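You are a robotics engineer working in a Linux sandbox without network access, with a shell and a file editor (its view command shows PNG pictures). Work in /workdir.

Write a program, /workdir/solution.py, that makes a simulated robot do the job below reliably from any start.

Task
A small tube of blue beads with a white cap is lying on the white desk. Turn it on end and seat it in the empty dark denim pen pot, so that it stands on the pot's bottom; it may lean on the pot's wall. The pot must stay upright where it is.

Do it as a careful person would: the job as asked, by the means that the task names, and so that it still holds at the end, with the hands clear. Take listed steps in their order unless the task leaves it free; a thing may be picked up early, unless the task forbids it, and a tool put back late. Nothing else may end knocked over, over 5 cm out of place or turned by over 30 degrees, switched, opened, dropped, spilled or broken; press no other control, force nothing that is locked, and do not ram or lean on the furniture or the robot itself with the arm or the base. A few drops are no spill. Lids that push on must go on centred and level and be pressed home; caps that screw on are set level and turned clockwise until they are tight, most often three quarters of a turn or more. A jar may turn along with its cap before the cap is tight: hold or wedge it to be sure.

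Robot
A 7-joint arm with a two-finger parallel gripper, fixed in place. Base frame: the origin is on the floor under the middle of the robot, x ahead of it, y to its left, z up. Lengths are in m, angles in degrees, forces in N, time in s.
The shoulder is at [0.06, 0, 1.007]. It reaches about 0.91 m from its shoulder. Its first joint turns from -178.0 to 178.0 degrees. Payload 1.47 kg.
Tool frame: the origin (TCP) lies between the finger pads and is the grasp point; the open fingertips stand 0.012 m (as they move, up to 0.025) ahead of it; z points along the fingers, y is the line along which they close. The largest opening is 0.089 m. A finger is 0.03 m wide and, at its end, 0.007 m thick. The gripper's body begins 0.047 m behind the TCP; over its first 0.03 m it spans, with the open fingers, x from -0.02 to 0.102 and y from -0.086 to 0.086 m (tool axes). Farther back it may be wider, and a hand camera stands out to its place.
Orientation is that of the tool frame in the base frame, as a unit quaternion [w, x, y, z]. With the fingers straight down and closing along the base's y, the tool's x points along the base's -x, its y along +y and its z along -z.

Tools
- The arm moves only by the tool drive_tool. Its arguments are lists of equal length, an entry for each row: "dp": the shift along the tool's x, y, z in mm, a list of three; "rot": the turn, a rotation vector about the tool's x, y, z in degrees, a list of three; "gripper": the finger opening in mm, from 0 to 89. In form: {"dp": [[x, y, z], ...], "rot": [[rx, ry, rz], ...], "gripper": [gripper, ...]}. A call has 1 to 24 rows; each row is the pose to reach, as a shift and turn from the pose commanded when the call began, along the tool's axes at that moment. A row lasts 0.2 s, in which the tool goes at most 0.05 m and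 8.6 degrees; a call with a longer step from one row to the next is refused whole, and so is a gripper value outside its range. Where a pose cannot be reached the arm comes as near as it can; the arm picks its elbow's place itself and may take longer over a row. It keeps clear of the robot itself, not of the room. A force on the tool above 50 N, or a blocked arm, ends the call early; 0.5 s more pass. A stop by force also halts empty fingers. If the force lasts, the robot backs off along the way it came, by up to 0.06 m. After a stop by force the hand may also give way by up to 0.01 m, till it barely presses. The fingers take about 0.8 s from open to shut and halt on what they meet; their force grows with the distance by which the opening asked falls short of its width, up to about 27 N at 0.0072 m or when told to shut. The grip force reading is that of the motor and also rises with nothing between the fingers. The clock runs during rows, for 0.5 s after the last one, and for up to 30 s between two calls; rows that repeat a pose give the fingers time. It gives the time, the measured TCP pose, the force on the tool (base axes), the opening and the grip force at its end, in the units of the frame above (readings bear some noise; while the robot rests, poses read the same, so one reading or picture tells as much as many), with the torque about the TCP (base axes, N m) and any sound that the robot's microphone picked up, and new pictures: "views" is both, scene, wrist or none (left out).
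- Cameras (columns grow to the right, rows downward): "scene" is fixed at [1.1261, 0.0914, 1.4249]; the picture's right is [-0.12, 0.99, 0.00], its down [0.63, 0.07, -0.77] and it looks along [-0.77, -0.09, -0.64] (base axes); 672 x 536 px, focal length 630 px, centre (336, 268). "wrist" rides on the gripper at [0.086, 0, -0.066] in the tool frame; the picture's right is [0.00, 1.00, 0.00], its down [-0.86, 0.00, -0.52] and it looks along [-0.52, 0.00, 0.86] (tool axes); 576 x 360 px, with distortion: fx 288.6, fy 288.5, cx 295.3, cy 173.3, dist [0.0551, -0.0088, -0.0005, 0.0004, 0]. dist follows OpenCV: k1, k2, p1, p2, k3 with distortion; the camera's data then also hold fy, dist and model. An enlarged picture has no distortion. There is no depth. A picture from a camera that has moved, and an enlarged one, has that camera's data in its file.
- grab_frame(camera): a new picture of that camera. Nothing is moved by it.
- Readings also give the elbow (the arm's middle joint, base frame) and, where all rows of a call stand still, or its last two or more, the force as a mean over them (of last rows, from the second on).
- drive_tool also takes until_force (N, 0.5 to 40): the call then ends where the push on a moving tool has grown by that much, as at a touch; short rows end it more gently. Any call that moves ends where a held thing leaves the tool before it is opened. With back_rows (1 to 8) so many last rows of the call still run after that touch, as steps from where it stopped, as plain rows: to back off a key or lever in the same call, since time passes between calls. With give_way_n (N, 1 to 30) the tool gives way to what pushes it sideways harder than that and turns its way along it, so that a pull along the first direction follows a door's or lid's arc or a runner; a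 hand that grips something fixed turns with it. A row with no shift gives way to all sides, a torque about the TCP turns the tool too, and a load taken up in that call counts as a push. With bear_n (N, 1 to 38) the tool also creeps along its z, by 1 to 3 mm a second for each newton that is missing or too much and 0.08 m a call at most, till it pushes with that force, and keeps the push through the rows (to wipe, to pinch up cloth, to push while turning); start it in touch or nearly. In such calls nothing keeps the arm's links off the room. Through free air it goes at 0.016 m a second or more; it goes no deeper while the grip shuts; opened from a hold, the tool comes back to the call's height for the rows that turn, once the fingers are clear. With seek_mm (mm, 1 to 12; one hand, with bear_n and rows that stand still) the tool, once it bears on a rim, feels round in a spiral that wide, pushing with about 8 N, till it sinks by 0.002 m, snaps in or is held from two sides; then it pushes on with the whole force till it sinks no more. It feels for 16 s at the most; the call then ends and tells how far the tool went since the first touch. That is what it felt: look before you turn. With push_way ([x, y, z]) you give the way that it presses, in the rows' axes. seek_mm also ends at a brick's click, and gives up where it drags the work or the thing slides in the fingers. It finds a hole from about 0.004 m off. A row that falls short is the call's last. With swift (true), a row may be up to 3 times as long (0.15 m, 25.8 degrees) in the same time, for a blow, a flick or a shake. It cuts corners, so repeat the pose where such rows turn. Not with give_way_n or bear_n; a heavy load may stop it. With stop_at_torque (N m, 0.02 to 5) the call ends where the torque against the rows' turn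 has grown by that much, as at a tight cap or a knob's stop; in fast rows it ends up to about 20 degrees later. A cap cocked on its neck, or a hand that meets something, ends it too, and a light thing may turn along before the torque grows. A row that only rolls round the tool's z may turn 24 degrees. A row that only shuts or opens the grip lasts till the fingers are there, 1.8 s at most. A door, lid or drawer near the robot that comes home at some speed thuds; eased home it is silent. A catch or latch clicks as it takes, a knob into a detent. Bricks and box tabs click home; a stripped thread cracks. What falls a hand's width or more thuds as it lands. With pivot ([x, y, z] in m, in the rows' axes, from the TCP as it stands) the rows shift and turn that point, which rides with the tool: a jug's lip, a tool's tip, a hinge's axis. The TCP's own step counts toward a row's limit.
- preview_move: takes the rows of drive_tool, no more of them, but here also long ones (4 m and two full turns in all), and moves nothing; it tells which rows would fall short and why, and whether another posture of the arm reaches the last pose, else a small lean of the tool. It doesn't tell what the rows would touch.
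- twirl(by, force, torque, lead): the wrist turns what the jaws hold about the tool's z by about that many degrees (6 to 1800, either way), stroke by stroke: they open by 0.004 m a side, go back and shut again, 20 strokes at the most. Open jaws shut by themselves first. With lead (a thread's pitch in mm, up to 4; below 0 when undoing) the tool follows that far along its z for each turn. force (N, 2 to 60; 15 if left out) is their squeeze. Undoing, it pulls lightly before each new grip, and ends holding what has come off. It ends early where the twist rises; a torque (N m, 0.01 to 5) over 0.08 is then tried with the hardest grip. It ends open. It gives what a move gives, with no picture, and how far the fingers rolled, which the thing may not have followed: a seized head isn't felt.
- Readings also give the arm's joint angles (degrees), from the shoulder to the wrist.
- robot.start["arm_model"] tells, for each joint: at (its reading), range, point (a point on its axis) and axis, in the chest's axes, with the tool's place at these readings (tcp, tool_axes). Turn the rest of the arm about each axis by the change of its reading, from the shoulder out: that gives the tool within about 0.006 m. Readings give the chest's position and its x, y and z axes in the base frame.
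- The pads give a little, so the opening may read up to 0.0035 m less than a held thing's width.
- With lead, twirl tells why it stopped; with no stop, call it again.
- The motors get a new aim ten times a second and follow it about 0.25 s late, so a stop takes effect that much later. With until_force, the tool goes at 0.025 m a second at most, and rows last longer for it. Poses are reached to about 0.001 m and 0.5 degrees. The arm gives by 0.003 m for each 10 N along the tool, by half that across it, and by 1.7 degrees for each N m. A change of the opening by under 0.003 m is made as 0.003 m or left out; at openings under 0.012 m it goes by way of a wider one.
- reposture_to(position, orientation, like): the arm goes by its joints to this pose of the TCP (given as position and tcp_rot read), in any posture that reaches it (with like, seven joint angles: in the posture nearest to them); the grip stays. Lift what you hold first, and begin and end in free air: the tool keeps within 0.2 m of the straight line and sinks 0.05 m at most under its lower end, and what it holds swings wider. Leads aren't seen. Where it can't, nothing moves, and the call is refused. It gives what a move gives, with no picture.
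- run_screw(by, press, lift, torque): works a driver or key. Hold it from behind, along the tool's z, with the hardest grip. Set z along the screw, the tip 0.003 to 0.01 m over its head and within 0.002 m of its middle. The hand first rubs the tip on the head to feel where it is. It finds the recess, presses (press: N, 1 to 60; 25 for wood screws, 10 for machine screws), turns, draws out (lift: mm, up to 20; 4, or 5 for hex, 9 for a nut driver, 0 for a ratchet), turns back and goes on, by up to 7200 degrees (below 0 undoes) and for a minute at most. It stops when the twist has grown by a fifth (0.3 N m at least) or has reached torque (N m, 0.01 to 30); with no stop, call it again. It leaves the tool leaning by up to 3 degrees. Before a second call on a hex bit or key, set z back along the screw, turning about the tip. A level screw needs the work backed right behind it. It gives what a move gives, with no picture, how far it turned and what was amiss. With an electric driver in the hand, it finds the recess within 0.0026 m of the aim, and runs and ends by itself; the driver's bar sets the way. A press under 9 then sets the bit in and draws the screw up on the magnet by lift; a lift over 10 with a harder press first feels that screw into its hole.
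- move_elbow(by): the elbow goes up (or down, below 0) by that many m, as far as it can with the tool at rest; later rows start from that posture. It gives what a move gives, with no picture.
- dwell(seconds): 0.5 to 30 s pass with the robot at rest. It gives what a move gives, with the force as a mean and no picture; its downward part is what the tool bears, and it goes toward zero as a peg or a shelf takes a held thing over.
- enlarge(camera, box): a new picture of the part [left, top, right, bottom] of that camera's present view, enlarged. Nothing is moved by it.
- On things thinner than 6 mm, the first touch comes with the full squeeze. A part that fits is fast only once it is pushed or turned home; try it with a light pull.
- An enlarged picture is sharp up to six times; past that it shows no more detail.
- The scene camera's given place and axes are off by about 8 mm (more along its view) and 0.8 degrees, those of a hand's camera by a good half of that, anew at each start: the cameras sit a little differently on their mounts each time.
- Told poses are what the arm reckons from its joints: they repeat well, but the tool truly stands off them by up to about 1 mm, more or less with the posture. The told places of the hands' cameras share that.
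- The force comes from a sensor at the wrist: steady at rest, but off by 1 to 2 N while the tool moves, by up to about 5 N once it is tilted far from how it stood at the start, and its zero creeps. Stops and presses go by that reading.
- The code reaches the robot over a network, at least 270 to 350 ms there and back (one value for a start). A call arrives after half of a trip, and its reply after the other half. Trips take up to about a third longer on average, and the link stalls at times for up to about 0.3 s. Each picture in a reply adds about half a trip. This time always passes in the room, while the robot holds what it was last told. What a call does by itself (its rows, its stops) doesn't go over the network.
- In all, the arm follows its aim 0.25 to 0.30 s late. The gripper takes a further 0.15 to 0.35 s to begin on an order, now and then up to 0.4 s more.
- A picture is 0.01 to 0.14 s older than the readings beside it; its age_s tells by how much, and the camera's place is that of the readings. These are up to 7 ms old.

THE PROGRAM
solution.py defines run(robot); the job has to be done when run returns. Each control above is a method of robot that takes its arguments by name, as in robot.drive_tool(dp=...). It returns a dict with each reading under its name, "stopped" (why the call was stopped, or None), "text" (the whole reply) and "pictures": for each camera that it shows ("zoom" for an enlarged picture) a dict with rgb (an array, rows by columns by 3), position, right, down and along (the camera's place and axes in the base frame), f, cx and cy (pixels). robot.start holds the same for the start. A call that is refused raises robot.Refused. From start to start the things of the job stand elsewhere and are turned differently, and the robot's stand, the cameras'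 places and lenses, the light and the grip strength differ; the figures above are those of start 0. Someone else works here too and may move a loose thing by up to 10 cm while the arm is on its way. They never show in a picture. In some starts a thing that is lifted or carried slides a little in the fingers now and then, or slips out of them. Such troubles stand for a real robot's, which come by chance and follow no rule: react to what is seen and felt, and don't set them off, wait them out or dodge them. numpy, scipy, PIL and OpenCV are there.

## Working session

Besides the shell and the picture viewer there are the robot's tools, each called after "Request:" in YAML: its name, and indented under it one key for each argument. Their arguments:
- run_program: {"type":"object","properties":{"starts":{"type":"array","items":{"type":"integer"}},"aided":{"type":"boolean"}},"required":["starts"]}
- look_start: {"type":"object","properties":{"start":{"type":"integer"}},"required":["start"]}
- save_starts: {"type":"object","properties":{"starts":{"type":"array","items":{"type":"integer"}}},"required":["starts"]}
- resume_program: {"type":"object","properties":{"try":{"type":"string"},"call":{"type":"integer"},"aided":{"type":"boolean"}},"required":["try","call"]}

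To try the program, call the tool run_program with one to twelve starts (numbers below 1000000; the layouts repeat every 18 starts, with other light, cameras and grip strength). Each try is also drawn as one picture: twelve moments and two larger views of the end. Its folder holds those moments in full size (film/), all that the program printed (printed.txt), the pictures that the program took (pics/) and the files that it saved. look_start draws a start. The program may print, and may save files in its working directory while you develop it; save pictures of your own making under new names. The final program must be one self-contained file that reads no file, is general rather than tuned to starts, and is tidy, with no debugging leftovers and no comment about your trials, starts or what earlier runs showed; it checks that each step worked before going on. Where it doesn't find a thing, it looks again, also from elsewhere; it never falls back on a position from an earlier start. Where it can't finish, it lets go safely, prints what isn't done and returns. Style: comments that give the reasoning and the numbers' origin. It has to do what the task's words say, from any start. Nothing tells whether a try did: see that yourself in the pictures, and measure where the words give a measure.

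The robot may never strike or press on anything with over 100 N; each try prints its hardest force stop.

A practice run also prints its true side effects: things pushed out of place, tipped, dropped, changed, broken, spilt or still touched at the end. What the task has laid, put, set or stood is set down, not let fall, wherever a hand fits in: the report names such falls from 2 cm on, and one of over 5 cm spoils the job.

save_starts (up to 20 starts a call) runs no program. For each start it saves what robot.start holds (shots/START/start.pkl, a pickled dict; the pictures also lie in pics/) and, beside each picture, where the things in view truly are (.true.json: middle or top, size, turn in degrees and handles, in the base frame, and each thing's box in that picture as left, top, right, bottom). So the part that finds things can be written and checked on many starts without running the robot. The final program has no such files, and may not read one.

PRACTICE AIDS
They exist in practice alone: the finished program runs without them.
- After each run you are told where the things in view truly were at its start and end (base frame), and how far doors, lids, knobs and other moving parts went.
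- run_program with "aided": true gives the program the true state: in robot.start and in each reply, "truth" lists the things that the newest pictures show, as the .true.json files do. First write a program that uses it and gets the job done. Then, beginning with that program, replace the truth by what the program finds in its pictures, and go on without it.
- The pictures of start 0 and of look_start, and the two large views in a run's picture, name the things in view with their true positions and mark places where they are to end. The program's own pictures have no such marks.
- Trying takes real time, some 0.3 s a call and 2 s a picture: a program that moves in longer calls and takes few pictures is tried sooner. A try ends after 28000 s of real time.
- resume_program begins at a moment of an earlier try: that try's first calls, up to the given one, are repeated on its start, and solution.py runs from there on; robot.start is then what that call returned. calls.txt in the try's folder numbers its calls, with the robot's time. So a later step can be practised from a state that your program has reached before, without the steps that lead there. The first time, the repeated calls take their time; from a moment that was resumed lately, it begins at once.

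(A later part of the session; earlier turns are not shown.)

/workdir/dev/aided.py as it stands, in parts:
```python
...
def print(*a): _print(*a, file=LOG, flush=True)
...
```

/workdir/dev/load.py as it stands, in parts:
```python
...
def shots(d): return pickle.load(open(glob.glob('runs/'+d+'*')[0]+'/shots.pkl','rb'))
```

Request:
run_program:
  starts: [21,28,29,30,31,32,33,34,35]

```text
start 21: the program ran to its end; ended at 167 s after 64 calls; force stops 0; side effects: none; picture: runs/013_start21/film.png
truly, at the start (base frame, m): tube of seed beads middle [0.336, 0.578, 0.751], turned -127.0 degrees; denim pen pot middle [0.495, 0.439, 0.805], turned -172.0 degrees
truly, at the end (base frame, m): tube of seed beads middle [0.496, 0.441, 0.787], turned -44.0 degrees; denim pen pot middle [0.495, 0.439, 0.805], turned -172.0 degrees; desk mat middle [0.594, 0.484, 0.741], turned -43.0 degrees; mouse middle [0.684, 0.301, 0.759], turned -30.0 degrees; laptop lid middle [0.707, 0.602, 0.767], turned to -0.0 degrees (shut 0.0, open 105.0); laptop middle [0.707, 0.601, 0.75], turned -47.0 degrees; laptop cord middle [0.469, 0.733, 0.747]
truly, parts that move: laptop lid turns from 0 (shut) to 105 (open) degrees: -0 at the start, -0 to -0 on the way, -0 at the end; stapler arm turns from 0 (shut) to 7 (open) degrees: -0 at the start, -0 to -0 on the way, -0 at the end
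The tube is in the pot.

start 28: the program ran to its end; ended at 162 s after 63 calls; force stops 0; side effects: none; picture: runs/013_start28/film.png
truly, at the start (base frame, m): tube of seed beads middle [0.493, 0.465, 0.751], turned -53.0 degrees; denim pen pot middle [0.565, 0.364, 0.805], turned 63.0 degrees
truly, at the end (base frame, m): tube of seed beads middle [0.565, 0.364, 0.787], turned -54.0 degrees; denim pen pot middle [0.565, 0.364, 0.805], turned 63.0 degrees; mouse middle [0.684, 0.301, 0.759], turned -30.0 degrees; desk mat middle [0.594, 0.484, 0.741], turned -43.0 degrees; laptop lid middle [0.707, 0.602, 0.767], turned to -0.0 degrees (shut 0.0, open 105.0); laptop middle [0.707, 0.601, 0.75], turned -47.0 degrees; printer output tray middle [0.76, 0.095, 0.761], slid to 0.075 (shut 0.0, open 0.085)
truly, parts that move: printer output tray slides from 0 (shut) to 85 (open) mm: 75 at the start, 75 to 75 on the way, 75 at the end; laptop lid turns from 0 (shut) to 105 (open) degrees: -0 at the start, -0 to -0 on the way, -0 at the end; extension board switch turns from -7 (shut) to 7 (open) degrees: 7 at the start, 7 to 7 on the way, 7 at the end; printer power key slides from 0 (shut) to 3 (open) mm: -0 at the start, -0 to -0 on the way, -0 at the end; stapler arm turns from 0 (shut) to 7 (open) degrees: -0 at the start, -0 to -0 on the way, -0 at the end; printer copy key slides from 0 (shut) to 3 (open) mm: -0 at the start, -0 to -0 on the way, -0 at the end
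The tube is in the pot.

start 29: the program ran to its end; ended at 118 s after 46 calls; force stops 0; side effects: none; picture: runs/013_start29/film.png
truly, at the start (base frame, m): tube of seed beads middle [0.49, 0.421, 0.751], turned 165.0 degrees; denim pen pot middle [0.616, 0.328, 0.805], turned 124.0 degrees
truly, at the end (base frame, m): tube of seed beads middle [0.616, 0.329, 0.787], turned -60.0 degrees; denim pen pot middle [0.616, 0.328, 0.805], turned 124.0 degrees; mouse middle [0.72, 0.266, 0.759], turned -30.0 degrees; desk mat middle [0.629, 0.449, 0.741], turned -43.0 degrees; laptop lid middle [0.743, 0.566, 0.767], turned to -0.0 degrees (shut 0.0, open 105.0); laptop middle [0.742, 0.566, 0.75], turned -47.0 degrees; printer output tray middle [0.796, 0.06, 0.761], slid to 0.075 (shut 0.0, open 0.085)
truly, parts that move: laptop lid turns from 0 (shut) to 105 (open) degrees: -0 at the start, -0 to -0 on the way, -0 at the end; printer output tray slides from 0 (shut) to 85 (open) mm: 75 at the start, 75 to 75 on the way, 75 at the end; printer power key slides from 0 (shut) to 3 (open) mm: -0 at the start, -0 to -0 on the way, -0 at the end; printer copy key slides from 0 (shut) to 3 (open) mm: -0 at the start, -0 to -0 on the way, -0 at the end; printer cleaning key slides from 0 (shut) to 3 (open) mm: -0 at the start, -0 to -0 on the way, -0 at the end
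The tube is in the pot.

start 30: the program ran to its end; ended at 147 s after 54 calls; force stops 0; side effects: none; picture: runs/013_start30/film.png
truly, at the start (base frame, m): tube of seed beads middle [0.75, 0.046, 0.751], turned 30.0 degrees; denim pen pot middle [0.731, -0.08, 0.805], turned 13.0 degrees
truly, at the end (base frame, m): tube of seed beads middle [0.731, -0.079, 0.787], turned -97.0 degrees; denim pen pot middle [0.731, -0.08, 0.805], turned 13.0 degrees; desk mat middle [0.762, -0.028, 0.741], turned -89.0 degrees; mouse middle [0.697, -0.221, 0.759], turned -75.0 degrees; laptop lid middle [0.925, -0.025, 0.767], turned to -0.0 degrees (shut 0.0, open 105.0); laptop middle [0.925, -0.025, 0.75], turned -92.0 degrees; printer power key middle [0.798, -0.47, 0.884], slid to -0.0 (shut 0.0, open 0.003)
truly, parts that move: laptop lid turns from 0 (shut) to 105 (open) degrees: -0 at the start, -0 to -0 on the way, -0 at the end; extension board switch turns from -7 (shut) to 7 (open) degrees: 7 at the start, 7 to 7 on the way, 7 at the end; printer output tray slides from 0 (shut) to 85 (open) mm: 75 at the start, 75 to 75 on the way, 75 at the end; printer power key slides from 0 (shut) to 3 (open) mm: -0 at the start, -0 to -0 on the way, -0 at the end; printer copy key slides from 0 (shut) to 3 (open) mm: -0 at the start, -0 to -0 on the way, -0 at the end
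Setback: the tube is not where it was.
The tube is in the pot.

start 31: the program ran to its end; ended at 148 s after 59 calls; force stops 0; side effects: none; picture: runs/013_start31/film.png
truly, at the start (base frame, m): tube of seed beads middle [0.448, 0.413, 0.751], turned -140.0 degrees; denim pen pot middle [0.631, 0.334, 0.805], turned -127.0 degrees
truly, at the end (base frame, m): tube of seed beads middle [0.631, 0.334, 0.787], turned 120.0 degrees; denim pen pot middle [0.631, 0.334, 0.805], turned -127.0 degrees; mouse middle [0.684, 0.231, 0.759], turned -30.0 degrees; desk mat middle [0.594, 0.413, 0.741], turned -43.0 degrees; laptop lid middle [0.707, 0.531, 0.767], turned to -0.0 degrees (shut 0.0, open 105.0); laptop middle [0.707, 0.531, 0.75], turned -47.0 degrees; printer output tray middle [0.76, 0.025, 0.761], slid to 0.075 (shut 0.0, open 0.085)
truly, parts that move: laptop lid turns from 0 (shut) to 105 (open) degrees: -0 at the start, -0 to -0 on the way, -0 at the end; printer power key slides from 0 (shut) to 3 (open) mm: -0 at the start, -0 to -0 on the way, -0 at the end; printer output tray slides from 0 (shut) to 85 (open) mm: 75 at the start, 75 to 75 on the way, 75 at the end; extension board switch turns from -7 (shut) to 7 (open) degrees: 7 at the start, 7 to 7 on the way, 7 at the end; stapler arm turns from 0 (shut) to 7 (open) degrees: -0 at the start, -0 to -0 on the way, -0 at the end
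The tube is in the pot.

start 32: the program ran to its end; ended at 265 s after 102 calls; force stops 0; side effects: none; picture: runs/013_start32/film.png
truly, at the start (base frame, m): tube of seed beads middle [0.372, 0.543, 0.751], turned -179.0 degrees; denim pen pot middle [0.505, 0.445, 0.805], turned 102.0 degrees
truly, at the end (base frame, m): tube of seed beads middle [0.507, 0.445, 0.787], turned 44.0 degrees; denim pen pot middle [0.505, 0.445, 0.805], turned 102.0 degrees; desk mat middle [0.594, 0.484, 0.741], turned -43.0 degrees; mouse middle [0.684, 0.301, 0.759], turned -30.0 degrees; laptop lid middle [0.707, 0.602, 0.767], turned to -0.0 degrees (shut 0.0, open 105.0); laptop middle [0.707, 0.601, 0.75], turned -47.0 degrees; laptop cord middle [0.469, 0.733, 0.747]
truly, parts that move: laptop lid turns from 0 (shut) to 105 (open) degrees: -0 at the start, -0 to -0 on the way, -0 at the end; stapler arm turns from 0 (shut) to 7 (open) degrees: -0 at the start, -0 to -0 on the way, -0 at the end; extension board switch turns from -7 (shut) to 7 (open) degrees: 7 at the start, 7 to 7 on the way, 7 at the end; printer output tray slides from 0 (shut) to 85 (open) mm: 75 at the start, 75 to 75 on the way, 75 at the end; printer copy key slides from 0 (shut) to 3 (open) mm: -0 at the start, -0 to -0 on the way, -0 at the end; scanner lid turns from 0 (shut) to 70 (open) degrees: -0 at the start, -0 to -0 on the way, -0 at the end
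Setback: the tube slipped out of the fingers.
Setback: the tube is not where it was.
The tube is in the pot.

start 33: the program ran to its end; ended at 135 s after 52 calls; force stops 0; side effects: none; picture: runs/013_start33/film.png
truly, at the start (base frame, m): tube of seed beads middle [0.494, 0.427, 0.751], turned 111.0 degrees; denim pen pot middle [0.567, 0.341, 0.805], turned 117.0 degrees; stapler arm middle [0.218, 0.762, 0.764], turned to -0.0 degrees (shut 0.0, open 7.0); order slip middle [0.279, 0.729, 0.74], its own corners [[0.147, 0.735, 0.74], [0.223, 0.609, 0.74], [0.411, 0.722, 0.74], [0.335, 0.849, 0.74]], 100% lying open; stapler middle [0.232, 0.765, 0.75], turned -80.0 degrees
truly, at the end (base frame, m): tube of seed beads middle [0.567, 0.341, 0.787], turned 124.0 degrees; denim pen pot middle [0.567, 0.341, 0.805], turned 117.0 degrees; desk mat middle [0.594, 0.413, 0.741], turned -43.0 degrees; mouse middle [0.684, 0.231, 0.759], turned -30.0 degrees; laptop lid middle [0.707, 0.531, 0.767], turned to -0.0 degrees (shut 0.0, open 105.0); laptop middle [0.707, 0.531, 0.75], turned -47.0 degrees
truly, parts that move: stapler arm turns from 0 (shut) to 7 (open) degrees: -0 at the start, -0 to -0 on the way, -0 at the end; laptop lid turns from 0 (shut) to 105 (open) degrees: -0 at the start, -0 to -0 on the way, -0 at the end; printer output tray slides from 0 (shut) to 85 (open) mm: 75 at the start, 75 to 75 on the way, 75 at the end
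Setback: the tube is not where it was.
The tube is in the pot.

start 34: the program ran to its end; ended at 174 s after 63 calls; force stops 0; side effects: none; picture: runs/013_start34/film.png
truly, at the start (base frame, m): tube of seed beads middle [0.412, 0.431, 0.751], turned -126.0 degrees; denim pen pot middle [0.503, 0.458, 0.805], turned -47.0 degrees; stapler arm middle [0.182, 0.797, 0.764], turned to -0.0 degrees (shut 0.0, open 7.0); order slip middle [0.244, 0.764, 0.74], its own corners [[0.111, 0.771, 0.74], [0.188, 0.644, 0.74], [0.376, 0.758, 0.74], [0.3, 0.884, 0.74]], 100% lying open; stapler middle [0.197, 0.8, 0.75], turned -80.0 degrees
truly, at the end (base frame, m): tube of seed beads middle [0.502, 0.458, 0.787], turned -44.0 degrees; denim pen pot middle [0.503, 0.458, 0.805], turned -47.0 degrees; desk mat middle [0.558, 0.449, 0.741], turned -43.0 degrees; laptop lid middle [0.672, 0.566, 0.767], turned to -0.0 degrees (shut 0.0, open 105.0); mouse middle [0.649, 0.266, 0.759], turned -30.0 degrees; laptop middle [0.672, 0.566, 0.75], turned -47.0 degrees; laptop cord middle [0.434, 0.698, 0.747]
truly, parts that move: stapler arm turns from 0 (shut) to 7 (open) degrees: -0 at the start, -0 to -0 on the way, -0 at the end; laptop lid turns from 0 (shut) to 105 (open) degrees: -0 at the start, -0 to -0 on the way, -0 at the end; printer output tray slides from 0 (shut) to 85 (open) mm: 75 at the start, 75 to 75 on the way, 75 at the end
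The tube is in the pot.

start 35: the program ran to its end; ended at 166 s after 63 calls; force stops 0; side effects: none; picture: runs/013_start35/film.png
truly, at the start (base frame, m): tube of seed beads middle [0.325, 0.571, 0.751], turned 23.0 degrees; denim pen pot middle [0.471, 0.52, 0.805], turned 176.0 degrees
truly, at the end (base frame, m): tube of seed beads middle [0.472, 0.522, 0.787], turned -38.0 degrees; denim pen pot middle [0.471, 0.52, 0.805], turned 176.0 degrees; desk mat middle [0.594, 0.484, 0.741], turned -43.0 degrees; laptop cord middle [0.469, 0.733, 0.747]; laptop lid middle [0.707, 0.602, 0.767], turned to -0.0 degrees (shut 0.0, open 105.0); laptop middle [0.707, 0.601, 0.75], turned -47.0 degrees; mouse middle [0.684, 0.301, 0.759], turned -30.0 degrees
truly, parts that move: laptop lid turns from 0 (shut) to 105 (open) degrees: -0 at the start, -0 to -0 on the way, -0 at the end; stapler arm turns from 0 (shut) to 7 (open) degrees: -0 at the start, -0 to -0 on the way, -0 at the end; printer output tray slides from 0 (shut) to 85 (open) mm: 75 at the start, 75 to 75 on the way, 75 at the end; printer power key slides from 0 (shut) to 3 (open) mm: -0 at the start, -0 to -0 on the way, -0 at the end; extension board switch turns from -7 (shut) to 7 (open) degrees: 7 at the start, 7 to 7 on the way, 7 at the end; printer copy key slides from 0 (shut) to 3 (open) mm: -0 at the start, -0 to -0 on the way, -0 at the end
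The tube is in the pot.
```

View /workdir/runs/013_start32/film.png

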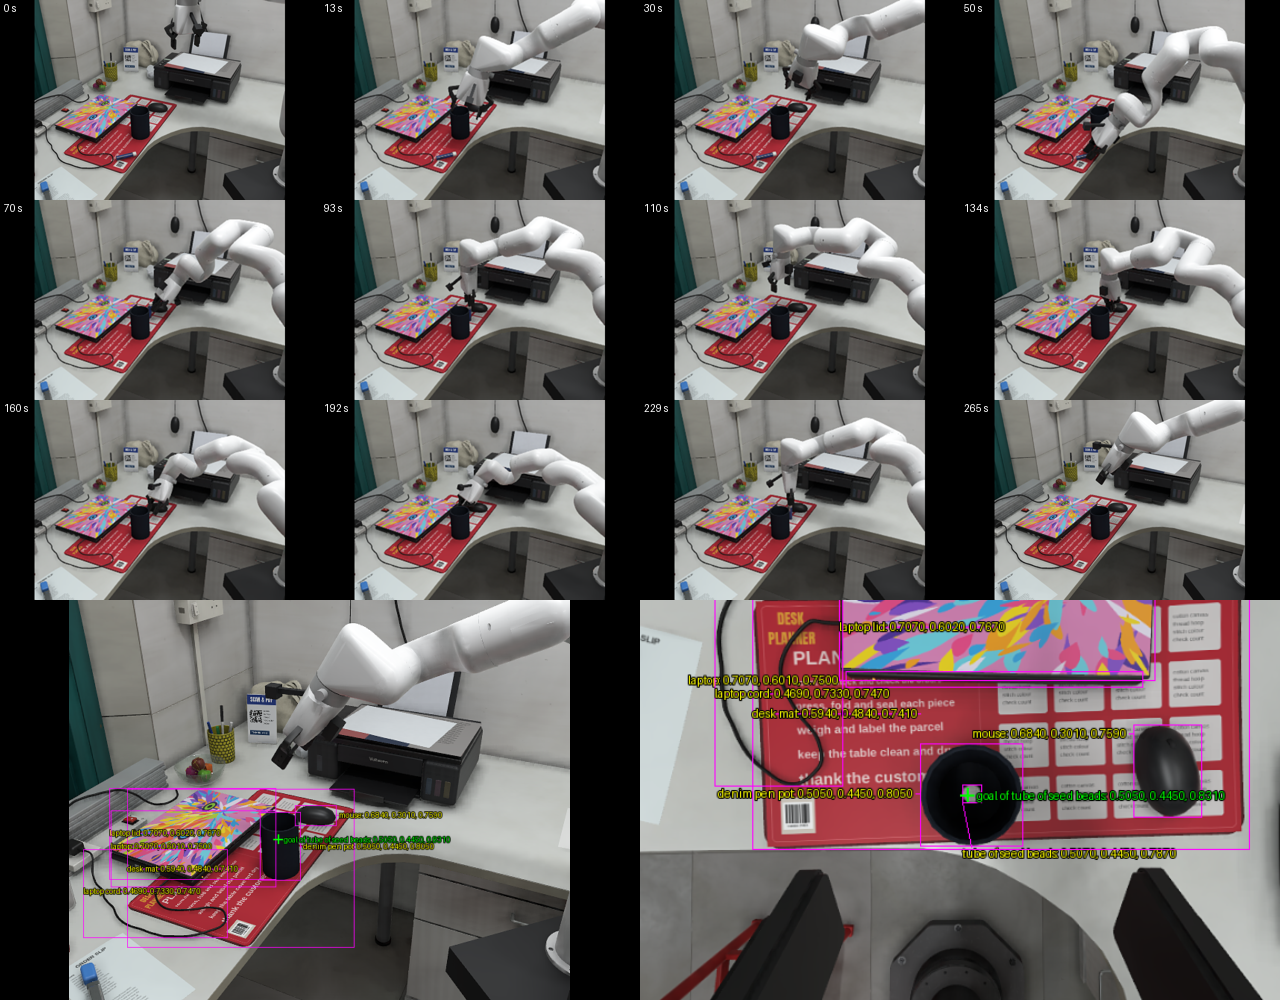

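```bash
cd /workdir && cut -c1-170 runs/013_start32/calls.txt | sed -n 1,70p
```

```text
1 0.2 s grab_frame
2 4.7 s reposture_to
3 5.0 s preview_move
4 6.5 s drive_tool
5 8.5 s preview_move
6 13.4 s drive_tool
7 14.0 s preview_move
8 18.5 s drive_tool
9 19.0 s preview_move
10 23.5 s drive_tool
11 29.5 s preview_move
12 35.2 s drive_tool
13 36.3 s drive_tool
14 42.9 s drive_tool
15 44.4 s drive_tool
16 46.1 s drive_tool
17 49.6 s drive_tool
18 50.9 s drive_tool
19 52.6 s drive_tool
20 53.1 s preview_move
21 55.4 s drive_tool
22 61.1 s drive_tool
23 63.2 s drive_tool
24 69.8 s drive_tool
25 74.4 s drive_tool
26 75.9 s drive_tool
27 78.7 s drive_tool
28 79.1 s preview_move
29 80.8 s drive_tool
30 86.5 s drive_tool
31 88.8 s drive_tool
32 92.7 s drive_tool
33 94.2 s drive_tool
34 96.1 s drive_tool
35 97.9 s drive_tool
36 98.3 s preview_move
37 100.3 s drive_tool
38 100.7 s preview_move
39 103.6 s drive_tool
40 104.2 s preview_move
41 108.7 s drive_tool
42 109.9 s preview_move
43 112.2 s drive_tool
44 118.8 s drive_tool
45 120.4 s drive_tool
46 122.0 s drive_tool
47 125.5 s drive_tool
48 126.8 s drive_tool
49 128.6 s drive_tool
50 129.0 s preview_move
51 130.5 s drive_tool
52 133.8 s drive_tool
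53 136.4 s drive_tool
54 141.2 s drive_tool
55 142.9 s drive_tool
56 143.2 s preview_move
57 145.4 s drive_tool
58 151.1 s drive_tool
59 153.4 s drive_tool
60 159.9 s drive_tool
61 161.9 s drive_tool
62 162.3 s preview_move
63 165.0 s drive_tool
64 165.6 s preview_move
65 170.3 s drive_tool
66 171.2 s preview_move
67 175.5 s drive_tool
68 181.9 s drive_tool
69 183.5 s drive_tool
70 185.2 s drive_tool
```

Request:
run_program:
  starts: [1036,2137,3238,4339,5440,6541,7642,8743,9844,10945,12046,13147]

```text
start 1036: the program ran to its end; ended at 264 s after 110 calls; force stops 0; side effects: none; picture: runs/014_start1036/film.png
truly, at the start (base frame, m): tube of seed beads middle [0.493, 0.464, 0.751], turned -53.0 degrees; denim pen pot middle [0.565, 0.364, 0.805], turned 63.0 degrees; desk mat middle [0.594, 0.484, 0.741], turned -43.0 degrees
truly, at the end (base frame, m): tube of seed beads middle [0.567, 0.366, 0.787], turned -54.0 degrees; denim pen pot middle [0.565, 0.364, 0.805], turned 63.0 degrees; mouse middle [0.684, 0.301, 0.759], turned -30.0 degrees; desk mat middle [0.594, 0.484, 0.741], turned -43.0 degrees; laptop lid middle [0.707, 0.601, 0.767], turned to -0.0 degrees (shut 0.0, open 105.0); laptop middle [0.707, 0.601, 0.75], turned -47.0 degrees; printer output tray middle [0.76, 0.095, 0.761], slid to 0.075 (shut 0.0, open 0.085)
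truly, parts that move: laptop lid turns from 0 (shut) to 105 (open) degrees: -0 at the start, -0 to -0 on the way, -0 at the end; stapler arm turns from 0 (shut) to 7 (open) degrees: -0 at the start, -0 to -0 on the way, -0 at the end; printer output tray slides from 0 (shut) to 85 (open) mm: 75 at the start, 75 to 75 on the way, 75 at the end
Setback: the tube slipped out of the fingers.
Setback: the tube slipped out of the fingers.
Setback: the tube slipped out of the fingers.
The tube is in the pot.

start 2137: the program ran to its end; ended at 200 s after 76 calls; force stops 0; side effects: none; picture: runs/014_start2137/film.png
truly, at the start (base frame, m): tube of seed beads middle [0.448, 0.413, 0.751], turned -140.0 degrees; denim pen pot middle [0.631, 0.334, 0.805], turned -127.0 degrees
truly, at the end (base frame, m): tube of seed beads middle [0.631, 0.335, 0.787], turned -60.0 degrees; denim pen pot middle [0.631, 0.334, 0.805], turned -127.0 degrees; mouse middle [0.684, 0.231, 0.759], turned -30.0 degrees; desk mat middle [0.594, 0.413, 0.741], turned -43.0 degrees; laptop lid middle [0.707, 0.531, 0.767], turned to -0.0 degrees (shut 0.0, open 105.0); laptop middle [0.707, 0.531, 0.75], turned -47.0 degrees; printer output tray middle [0.76, 0.025, 0.761], slid to 0.075 (shut 0.0, open 0.085)
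truly, parts that move: laptop lid turns from 0 (shut) to 105 (open) degrees: -0 at the start, -0 to -0 on the way, -0 at the end; stapler arm turns from 0 (shut) to 7 (open) degrees: -0 at the start, -0 to -0 on the way, -0 at the end; extension board switch turns from -7 (shut) to 7 (open) degrees: 7 at the start, 7 to 7 on the way, 7 at the end; printer output tray slides from 0 (shut) to 85 (open) mm: 75 at the start, 75 to 75 on the way, 75 at the end
Setback: the tube is not where it was.
Setback: the tube is not where it was.
The tube is in the pot.

start 3238: the program ran to its end; ended at 171 s after 63 calls; force stops 0; side effects: none; picture: runs/014_start3238/film.png
truly, at the start (base frame, m): tube of seed beads middle [0.412, 0.431, 0.751], turned -126.0 degrees; denim pen pot middle [0.503, 0.458, 0.805], turned -47.0 degrees
truly, at the end (base frame, m): tube of seed beads middle [0.504, 0.458, 0.787], turned -44.0 degrees; denim pen pot middle [0.503, 0.458, 0.805], turned -47.0 degrees; desk mat middle [0.558, 0.449, 0.741], turned -43.0 degrees; laptop lid middle [0.672, 0.566, 0.767], turned to -0.0 degrees (shut 0.0, open 105.0); mouse middle [0.649, 0.266, 0.759], turned -30.0 degrees; laptop middle [0.672, 0.566, 0.75], turned -47.0 degrees; laptop cord middle [0.434, 0.698, 0.747]
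truly, parts that move: laptop lid turns from 0 (shut) to 105 (open) degrees: -0 at the start, -0 to -0 on the way, -0 at the end; extension board switch turns from -7 (shut) to 7 (open) degrees: 7 at the start, 7 to 7 on the way, 7 at the end; printer output tray slides from 0 (shut) to 85 (open) mm: 75 at the start, 75 to 75 on the way, 75 at the end; scanner lid turns from 0 (shut) to 70 (open) degrees: -0 at the start, -0 to -0 on the way, -0 at the end
The tube is in the pot.

start 4339: the program ran to its end; ended at 171 s after 63 calls; force stops 0; side effects: none; picture: runs/014_start4339/film.png
truly, at the start (base frame, m): tube of seed beads middle [0.527, 0.528, 0.751], turned 31.0 degrees; denim pen pot middle [0.513, 0.417, 0.805], turned -25.0 degrees
truly, at the end (base frame, m): tube of seed beads middle [0.514, 0.419, 0.787], turned -47.0 degrees; denim pen pot middle [0.513, 0.417, 0.805], turned -25.0 degrees; desk mat middle [0.594, 0.484, 0.741], turned -43.0 degrees; mouse middle [0.684, 0.301, 0.759], turned -30.0 degrees; laptop lid middle [0.707, 0.602, 0.767], turned to -0.0 degrees (shut 0.0, open 105.0); laptop middle [0.707, 0.601, 0.75], turned -47.0 degrees
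truly, parts that move: laptop lid turns from 0 (shut) to 105 (open) degrees: -0 at the start, -0 to -0 on the way, -0 at the end; printer output tray slides from 0 (shut) to 85 (open) mm: 75 at the start, 75 to 75 on the way, 75 at the end; stapler arm turns from 0 (shut) to 7 (open) degrees: -0 at the start, -0 to -0 on the way, -0 at the end
The tube is in the pot.

start 5440: the program ran to its end; ended at 209 s after 82 calls; force stops 0; side effects: none; picture: runs/014_start5440/film.png
truly, at the start (base frame, m): tube of seed beads middle [0.482, 0.48, 0.751], turned -70.0 degrees; denim pen pot middle [0.578, 0.371, 0.805], turned 146.0 degrees
truly, at the end (base frame, m): tube of seed beads middle [0.576, 0.373, 0.787], turned -54.0 degrees; denim pen pot middle [0.578, 0.371, 0.805], turned 146.0 degrees; mouse middle [0.649, 0.266, 0.759], turned -30.0 degrees; desk mat middle [0.558, 0.449, 0.741], turned -43.0 degrees; laptop lid middle [0.672, 0.566, 0.767], turned to -0.0 degrees (shut 0.0, open 105.0); laptop middle [0.672, 0.566, 0.75], turned -47.0 degrees; printer power key middle [0.897, 0.162, 0.884], slid to -0.0 (shut 0.0, open 0.003); printer output tray middle [0.725, 0.06, 0.761], slid to 0.075 (shut 0.0, open 0.085)
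truly, parts that move: laptop lid turns from 0 (shut) to 105 (open) degrees: -0 at the start, -0 to -0 on the way, -0 at the end; printer power key slides from 0 (shut) to 3 (open) mm: -0 at the start, -0 to -0 on the way, -0 at the end; printer output tray slides from 0 (shut) to 85 (open) mm: 75 at the start, 75 to 75 on the way, 75 at the end; extension board switch turns from -7 (shut) to 7 (open) degrees: 7 at the start, 7 to 7 on the way, 7 at the end; printer copy key slides from 0 (shut) to 3 (open) mm: -0 at the start, -0 to -0 on the way, -0 at the end; printer cleaning key slides from 0 (shut) to 3 (open) mm: -0 at the start, -0 to -0 on the way, -0 at the end
Setback: the tube is not where it was.
Setback: the tube slipped out of the fingers.
The tube is in the pot.

start 6541: the program ran to its end; ended at 125 s after 47 calls; force stops 0; side effects: none; picture: runs/014_start6541/film.png
truly, at the start (base frame, m): tube of seed beads middle [0.445, 0.514, 0.751], turned 34.0 degrees; denim pen pot middle [0.52, 0.422, 0.805], turned -56.0 degrees
truly, at the end (base frame, m): tube of seed beads middle [0.521, 0.423, 0.787], turned -48.0 degrees; denim pen pot middle [0.52, 0.422, 0.805], turned -56.0 degrees; desk mat middle [0.594, 0.484, 0.741], turned -43.0 degrees; mouse middle [0.684, 0.301, 0.759], turned -30.0 degrees; laptop lid middle [0.707, 0.602, 0.767], turned to -0.0 degrees (shut 0.0, open 105.0); laptop middle [0.707, 0.601, 0.75], turned -47.0 degrees; laptop cord middle [0.469, 0.733, 0.747]
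truly, parts that move: laptop lid turns from 0 (shut) to 105 (open) degrees: -0 at the start, -0 to -0 on the way, -0 at the end; printer output tray slides from 0 (shut) to 85 (open) mm: 75 at the start, 75 to 75 on the way, 75 at the end; scanner lid turns from 0 (shut) to 70 (open) degrees: -0 at the start, -0 to -0 on the way, -0 at the end
The tube is in the pot.

start 7642: the program ran to its end; ended at 168 s after 63 calls; force stops 0; side effects: none; picture: runs/014_start7642/film.png
truly, at the start (base frame, m): tube of seed beads middle [0.493, 0.465, 0.751], turned -53.0 degrees; denim pen pot middle [0.565, 0.364, 0.805], turned 63.0 degrees
truly, at the end (base frame, m): tube of seed beads middle [0.565, 0.366, 0.787], turned -54.0 degrees; denim pen pot middle [0.565, 0.364, 0.805], turned 63.0 degrees; mouse middle [0.684, 0.301, 0.759], turned -30.0 degrees; desk mat middle [0.594, 0.484, 0.741], turned -43.0 degrees; laptop lid middle [0.707, 0.602, 0.767], turned to -0.0 degrees (shut 0.0, open 105.0); laptop middle [0.707, 0.601, 0.75], turned -47.0 degrees; printer output tray middle [0.76, 0.095, 0.761], slid to 0.075 (shut 0.0, open 0.085)
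truly, parts that move: laptop lid turns from 0 (shut) to 105 (open) degrees: -0 at the start, -0 to -0 on the way, -0 at the end; printer output tray slides from 0 (shut) to 85 (open) mm: 75 at the start, 75 to 75 on the way, 75 at the end; stapler arm turns from 0 (shut) to 7 (open) degrees: -0 at the start, -0 to -0 on the way, -0 at the end
The tube is in the pot.

start 8743: the program ran to its end; ended at 126 s after 46 calls; force stops 0; side effects: none; picture: runs/014_start8743/film.png
truly, at the start (base frame, m): tube of seed beads middle [0.448, 0.413, 0.751], turned -140.0 degrees; denim pen pot middle [0.631, 0.334, 0.805], turned -127.0 degrees
truly, at the end (base frame, m): tube of seed beads middle [0.63, 0.335, 0.787], turned 120.0 degrees; denim pen pot middle [0.631, 0.334, 0.805], turned -127.0 degrees; mouse middle [0.684, 0.231, 0.759], turned -30.0 degrees; desk mat middle [0.594, 0.413, 0.741], turned -43.0 degrees; laptop lid middle [0.707, 0.531, 0.767], turned to -0.0 degrees (shut 0.0, open 105.0); laptop middle [0.707, 0.531, 0.75], turned -47.0 degrees; printer output tray middle [0.76, 0.025, 0.761], slid to 0.075 (shut 0.0, open 0.085)
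truly, parts that move: laptop lid turns from 0 (shut) to 105 (open) degrees: -0 at the start, -0 to -0 on the way, -0 at the end; printer power key slides from 0 (shut) to 3 (open) mm: -0 at the start, -0 to -0 on the way, -0 at the end; printer output tray slides from 0 (shut) to 85 (open) mm: 75 at the start, 75 to 75 on the way, 75 at the end; stapler arm turns from 0 (shut) to 7 (open) degrees: -0 at the start, -0 to -0 on the way, -0 at the end
The tube is in the pot.

start 9844: the program ran to its end; ended at 276 s after 112 calls; force stops 0; side effects: none; picture: runs/014_start9844/film.png
truly, at the start (base frame, m): tube of seed beads middle [0.412, 0.431, 0.751], turned -126.0 degrees; denim pen pot middle [0.503, 0.458, 0.805], turned -47.0 degrees; newspaper middle [0.799, -0.063, 0.896], its own corners [[0.847, 0.16, 0.896], [0.574, -0.104, 0.896], [0.751, -0.287, 0.897], [1.024, -0.023, 0.897]], 100% lying open
truly, at the end (base frame, m): tube of seed beads middle [0.459, 0.411, 0.751], turned -126.0 degrees; denim pen pot middle [0.503, 0.458, 0.805], turned -47.0 degrees; desk mat middle [0.558, 0.449, 0.741], turned -43.0 degrees
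truly, parts that move: laptop lid turns from 0 (shut) to 105 (open) degrees: -0 at the start, -0 to -0 on the way, -0 at the end; stapler arm turns from 0 (shut) to 7 (open) degrees: -0 at the start, -0 to -0 on the way, -0 at the end
Setback: the tube is not where it was.
Setback: no grip on the tube is within reach.
Setback: no grip on the tube is within reach.
Setback: no grip on the tube is within reach.
Setback: no grip on the tube is within reach.
Setback: no grip on the tube is within reach.
Setback: no grip on the tube is within reach.
Setback: no grip on the tube is within reach.
Setback: no grip on the tube is within reach.
Setback: no grip on the tube is within reach.
Setback: no grip on the tube is within reach.
Setback: no grip on the tube is within reach.
Setback: no grip on the tube is within reach.
Setback: no grip on the tube is within reach.
Setback: no grip on the tube is within reach.
Setback: no grip on the tube is within reach.
Setback: no grip on the tube is within reach.
Setback: no grip on the tube is within reach.
Setback: no grip on the tube is within reach.
Setback: no grip on the tube is within reach.
Not done: the tube is not in the pot, as no grip on the tube is within reach.

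start 10945: the program ran to its end; ended at 160 s after 64 calls; force stops 0; side effects: none; picture: runs/014_start10945/film.png
truly, at the start (base frame, m): tube of seed beads middle [0.527, 0.528, 0.751], turned 31.0 degrees; denim pen pot middle [0.513, 0.417, 0.805], turned -25.0 degrees
truly, at the end (base frame, m): tube of seed beads middle [0.513, 0.418, 0.787], turned 81.0 degrees; denim pen pot middle [0.513, 0.417, 0.805], turned -25.0 degrees; desk mat middle [0.594, 0.484, 0.741], turned -43.0 degrees; mouse middle [0.684, 0.301, 0.759], turned -30.0 degrees; laptop lid middle [0.707, 0.602, 0.767], turned to -0.0 degrees (shut 0.0, open 105.0); laptop middle [0.707, 0.601, 0.75], turned -47.0 degrees
truly, parts that move: laptop lid turns from 0 (shut) to 105 (open) degrees: -0 at the start, -0 to -0 on the way, -0 at the end; stapler arm turns from 0 (shut) to 7 (open) degrees: -0 at the start, -0 to -0 on the way, -0 at the end; printer output tray slides from 0 (shut) to 85 (open) mm: 75 at the start, 75 to 75 on the way, 75 at the end
Setback: the tube slipped out of the fingers.
The tube is in the pot.

start 12046: the program ran to its end; ended at 170 s after 62 calls; force stops 0; side effects: none; picture: runs/014_start12046/film.png
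truly, at the start (base frame, m): tube of seed beads middle [0.482, 0.48, 0.751], turned -70.0 degrees; denim pen pot middle [0.578, 0.371, 0.805], turned 146.0 degrees
truly, at the end (base frame, m): tube of seed beads middle [0.579, 0.371, 0.787], turned -54.0 degrees; denim pen pot middle [0.578, 0.371, 0.805], turned 146.0 degrees; mouse middle [0.649, 0.266, 0.759], turned -30.0 degrees; desk mat middle [0.558, 0.449, 0.741], turned -43.0 degrees; laptop lid middle [0.672, 0.566, 0.767], turned to -0.0 degrees (shut 0.0, open 105.0); laptop middle [0.672, 0.566, 0.75], turned -47.0 degrees; printer power key middle [0.897, 0.162, 0.884], slid to -0.0 (shut 0.0, open 0.003); printer output tray middle [0.725, 0.06, 0.761], slid to 0.075 (shut 0.0, open 0.085)
truly, parts that move: laptop lid turns from 0 (shut) to 105 (open) degrees: -0 at the start, -0 to -0 on the way, -0 at the end; printer power key slides from 0 (shut) to 3 (open) mm: -0 at the start, -0 to -0 on the way, -0 at the end; printer output tray slides from 0 (shut) to 85 (open) mm: 75 at the start, 75 to 75 on the way, 75 at the end; printer copy key slides from 0 (shut) to 3 (open) mm: -0 at the start, -0 to -0 on the way, -0 at the end; printer cleaning key slides from 0 (shut) to 3 (open) mm: -0 at the start, -0 to -0 on the way, -0 at the end
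The tube is in the pot.

start 13147: the program ran to its end; ended at 127 s after 46 calls; force stops 0; side effects: none; picture: runs/014_start13147/film.png
truly, at the start (base frame, m): tube of seed beads middle [0.445, 0.514, 0.751], turned 34.0 degrees; denim pen pot middle [0.52, 0.422, 0.805], turned -56.0 degrees
truly, at the end (base frame, m): tube of seed beads middle [0.519, 0.422, 0.787], turned -47.0 degrees; denim pen pot middle [0.52, 0.422, 0.805], turned -56.0 degrees; desk mat middle [0.594, 0.484, 0.741], turned -43.0 degrees; mouse middle [0.684, 0.301, 0.759], turned -30.0 degrees; laptop lid middle [0.707, 0.602, 0.767], turned to -0.0 degrees (shut 0.0, open 105.0); laptop middle [0.707, 0.601, 0.75], turned -47.0 degrees; laptop cord middle [0.469, 0.733, 0.747]
truly, parts that move: laptop lid turns from 0 (shut) to 105 (open) degrees: -0 at the start, -0 to -0 on the way, -0 at the end; printer output tray slides from 0 (shut) to 85 (open) mm: 75 at the start, 75 to 75 on the way, 75 at the end; printer power key slides from 0 (shut) to 3 (open) mm: -0 at the start, -0 to -0 on the way, -0 at the end; printer copy key slides from 0 (shut) to 3 (open) mm: -0 at the start, -0 to -0 on the way, -0 at the end; printer cleaning key slides from 0 (shut) to 3 (open) mm: -0 at the start, -0 to -0 on the way, -0 at the end; scanner lid turns from 0 (shut) to 70 (open) degrees: -0 at the start, -0 to -0 on the way, -0 at the end
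The tube is in the pot.
```

View /workdir/runs/014_start9844/film.png

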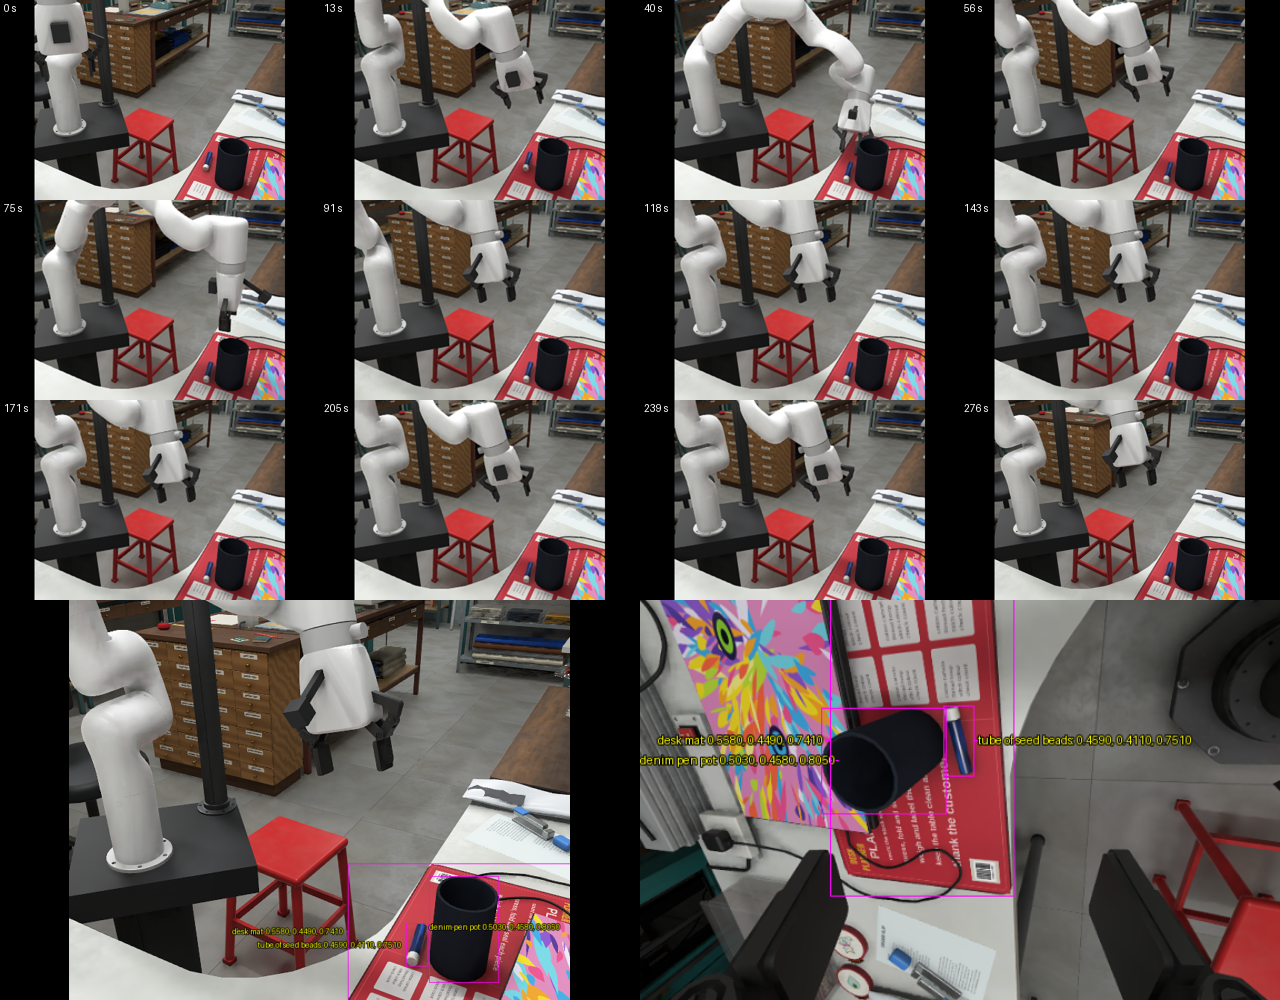

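```bash
cd /workdir && cat dev/load.py; sed -n 1,30p runs/014_start9844/calls.txt; ls runs/014_start9844 runs/014_start9844/pics | head -40
```

```text
import pickle, glob, time, sys
exec(open('dev/final.py').read())
np.set_printoptions(suppress=True, linewidth=200, precision=4)
def view_of(s, mount=None):
    v = View(s['pic'], s.get('mount', np.zeros(6)) if mount is None else mount); v.hide_hand(s['p'], s['R'], s['opening']*1000); return v
RUNS = sorted(glob.glob('runs/005_*')+glob.glob('runs/006_*'))
def shots(d): return pickle.load(open(glob.glob('runs/'+d+'*')[0]+'/shots.pkl','rb'))
1 0.2 s grab_frame
2 4.5 s reposture_to
3 5.0 s preview_move
4 6.5 s drive_tool
5 8.8 s preview_move
6 13.5 s drive_tool
7 14.0 s preview_move
8 18.5 s drive_tool
9 19.0 s preview_move
10 23.4 s drive_tool
11 30.8 s preview_move
12 33.5 s drive_tool
13 39.9 s drive_tool
14 41.8 s drive_tool
15 42.2 s preview_move
16 45.0 s drive_tool
17 45.5 s preview_move
18 50.0 s drive_tool
19 51.0 s preview_move
20 55.4 s drive_tool
21 56.0 s preview_move
22 60.5 s drive_tool
23 61.4 s preview_move
24 65.9 s drive_tool
25 68.4 s preview_move
26 69.8 s drive_tool
27 70.4 s preview_move
28 74.9 s drive_tool
29 75.7 s preview_move
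30 80.1 s drive_tool
runs/014_start9844:
calls.txt
film
film.png
pics
printed.txt
solution.py

runs/014_start9844/pics:
000_scene.json
000_scene.png
000_wrist.json
000_wrist.png
001_scene.json
001_scene.png
004_wrist.json
004_wrist.png
007_wrist.json
007_wrist.png
010_wrist.json
010_wrist.png
013_wrist.json
013_wrist.png
016_wrist.json
016_wrist.png
017_wrist.json
017_wrist.png
021_wrist.json
021_wrist.png
024_wrist.json
024_wrist.png
027_wrist.json
027_wrist.png
030_wrist.json
030_wrist.png
033_wrist.json
033_wrist.png
036_wrist.json
036_wrist.png
038_wrist.json
```

```bash
cd /workdir && cat dev/m1.py | head -30; python3 - <<'E'
import pickle,glob,json
seen={}
for f in sorted(glob.glob('runs/*/shots.pkl')):
    try: S=pickle.load(open(f,'rb'))
    except Exception as e: continue
    for s in S:
        for t in (s.get('truth') or []) if isinstance(s,dict) else []:
            if t['name'] not in seen: seen[t['name']]=(f,t)
for k,(f,t) in seen.items():
    if k.startswith(('laptop','mouse','desk','tube')): print(f,{a:b for a,b in t.items() if a!='box'})
print(list(seen))
E
ls runs; nproc
```

```text
exec(open('dev/load.py').read())
cal=pickle.load(open('dev/cal.pkl','rb'))
cells=[]
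def show(views,pot):
    tube=find_tube(views,pot,0.3)
    for v in views: v.hide(pot_points(pot))
    c=at_height((pot+tube.centre)/2,pot[2])
    d=Desk(views,c,pot,tube)
    flats,seen=map(np.array,zip(*(v.plan(d.grid) for v in views)))
    im=(flats*seen[...,None]).sum(0)/np.maximum(seen.sum(0),1)[...,None]
    im=np.clip(im,0,255)[...,::-1].copy()
    im[d.clearance<0]=im[d.clearance<0]*0.3+[0,150,150]
    im[np.abs(d.room)<0.0025]=(0,255,0)
    for cost,s in d.spots(tube.centre)[:10]:
        q=((s-d.grid[0,0])/d.CELL).astype(int); cv2.circle(im,(int(q[0]),int(q[1])),2,(255,255,0),-1)
    cells.append(im[::-1].astype(np.uint8))
for r,pot in (('007_start17',[0.47,0.519,0.7439]),('007_start15',[0.5668,0.3397,0.7439])):
    S=shots(r); show([view_of(s,S[5]['mount']) for s in S[:4]],np.array(pot))
for d in RUNS[:6]:
    S=pickle.load(open(d+'/shots.pkl','rb')); m,z=cal[d]
    show([view_of(s,m) for s in S[1:4]],at_height(S[1]['pot'],z))
cv2.imwrite('pics/m1.png',np.vstack([np.hstack(cells[:4]),np.hstack(cells[4:])]))
runs/007_start15/shots.pkl {'name': 'tube of seed beads', 'centre': [0.494, 0.427, 0.751], 'size': [0.016, 0.082, 0.018], 'yaw': 111.0, 'tilt': 0, 'foot_top_z': [0.742, 0.76]}
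runs/007_start15/shots.pkl {'name': 'desk mat', 'centre': [0.594, 0.413, 0.741], 'size': [0.57, 0.295, 0.002], 'yaw': -43.0, 'tilt': 0, 'foot_top_z': [0.74, 0.742]}
runs/007_start15/shots.pkl {'name': 'mouse', 'centre': [0.684, 0.231, 0.759], 'size': [0.062, 0.103, 0.034], 'yaw': -30.0, 'tilt': 0, 'foot_top_z': [0.742, 0.776]}
runs/007_start15/shots.pkl {'name': 'laptop lid', 'centre': [0.707, 0.531, 0.767], 'handles': [[0.619, 0.449, 0.769]], 'moves': 'turns', 'axis': [-0.68, 0.73, 0.0], 'pivot': [0.794, 0.612, 0.761], 'now': -0.0, 'shut_open': [0.0, 105.0]}
runs/007_start15/shots.pkl {'name': 'laptop', 'centre': [0.707, 0.531, 0.75], 'size': [0.344, 0.244, 0.016], 'yaw': -47.0, 'tilt': 1, 'foot_top_z': [0.74, 0.76]}
runs/007_start15/shots.pkl {'name': 'laptop cord', 'centre': [0.469, 0.663, 0.747], 'corners': [[0.671, 0.792, 0.784], [0.355, 0.599, 0.743], [0.377, 0.526, 0.745], [0.671, 0.792, 0.784]], 'top_z': 0.784}
['tube of seed beads', 'denim pen pot', 'desk mat', 'mouse', 'laptop lid', 'laptop', 'laptop cord', 'printer output tray', 'order slip', 'printer power key', 'chalk holder', 'stapler arm', 'stapler', 'courier bag', 'small stitched hoop', 'pin box', 'extension board switch', 'printer copy key', 'thread tangle', 'spare black lead', 'cord hank']
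002_start0
003_start0
004_start0
005_start1
005_start10
005_start16
005_start2
006_start11
006_start12
006_start13
006_start14
006_start17
006_start3
006_start4
006_start5
006_start6
006_start7
006_start8
006_start9
007_start15
007_start17
008_start17
009_start12
009_start15
009_start17
009_start3
010_start12
010_start17
010_start3
011_start12
011_start17
011_start3
012_start18
012_start19
012_start20
012_start22
012_start23
012_start24
012_start25
012_start26
012_start27
013_start21
013_start28
013_start29
013_start30
013_start31
013_start32
013_start33
013_start34
013_start35
014_start1036
014_start10945
014_start12046
014_start13147
014_start2137
014_start3238
014_start4339
014_start5440
014_start6541
014_start7642
014_start8743
014_start9844
2
```

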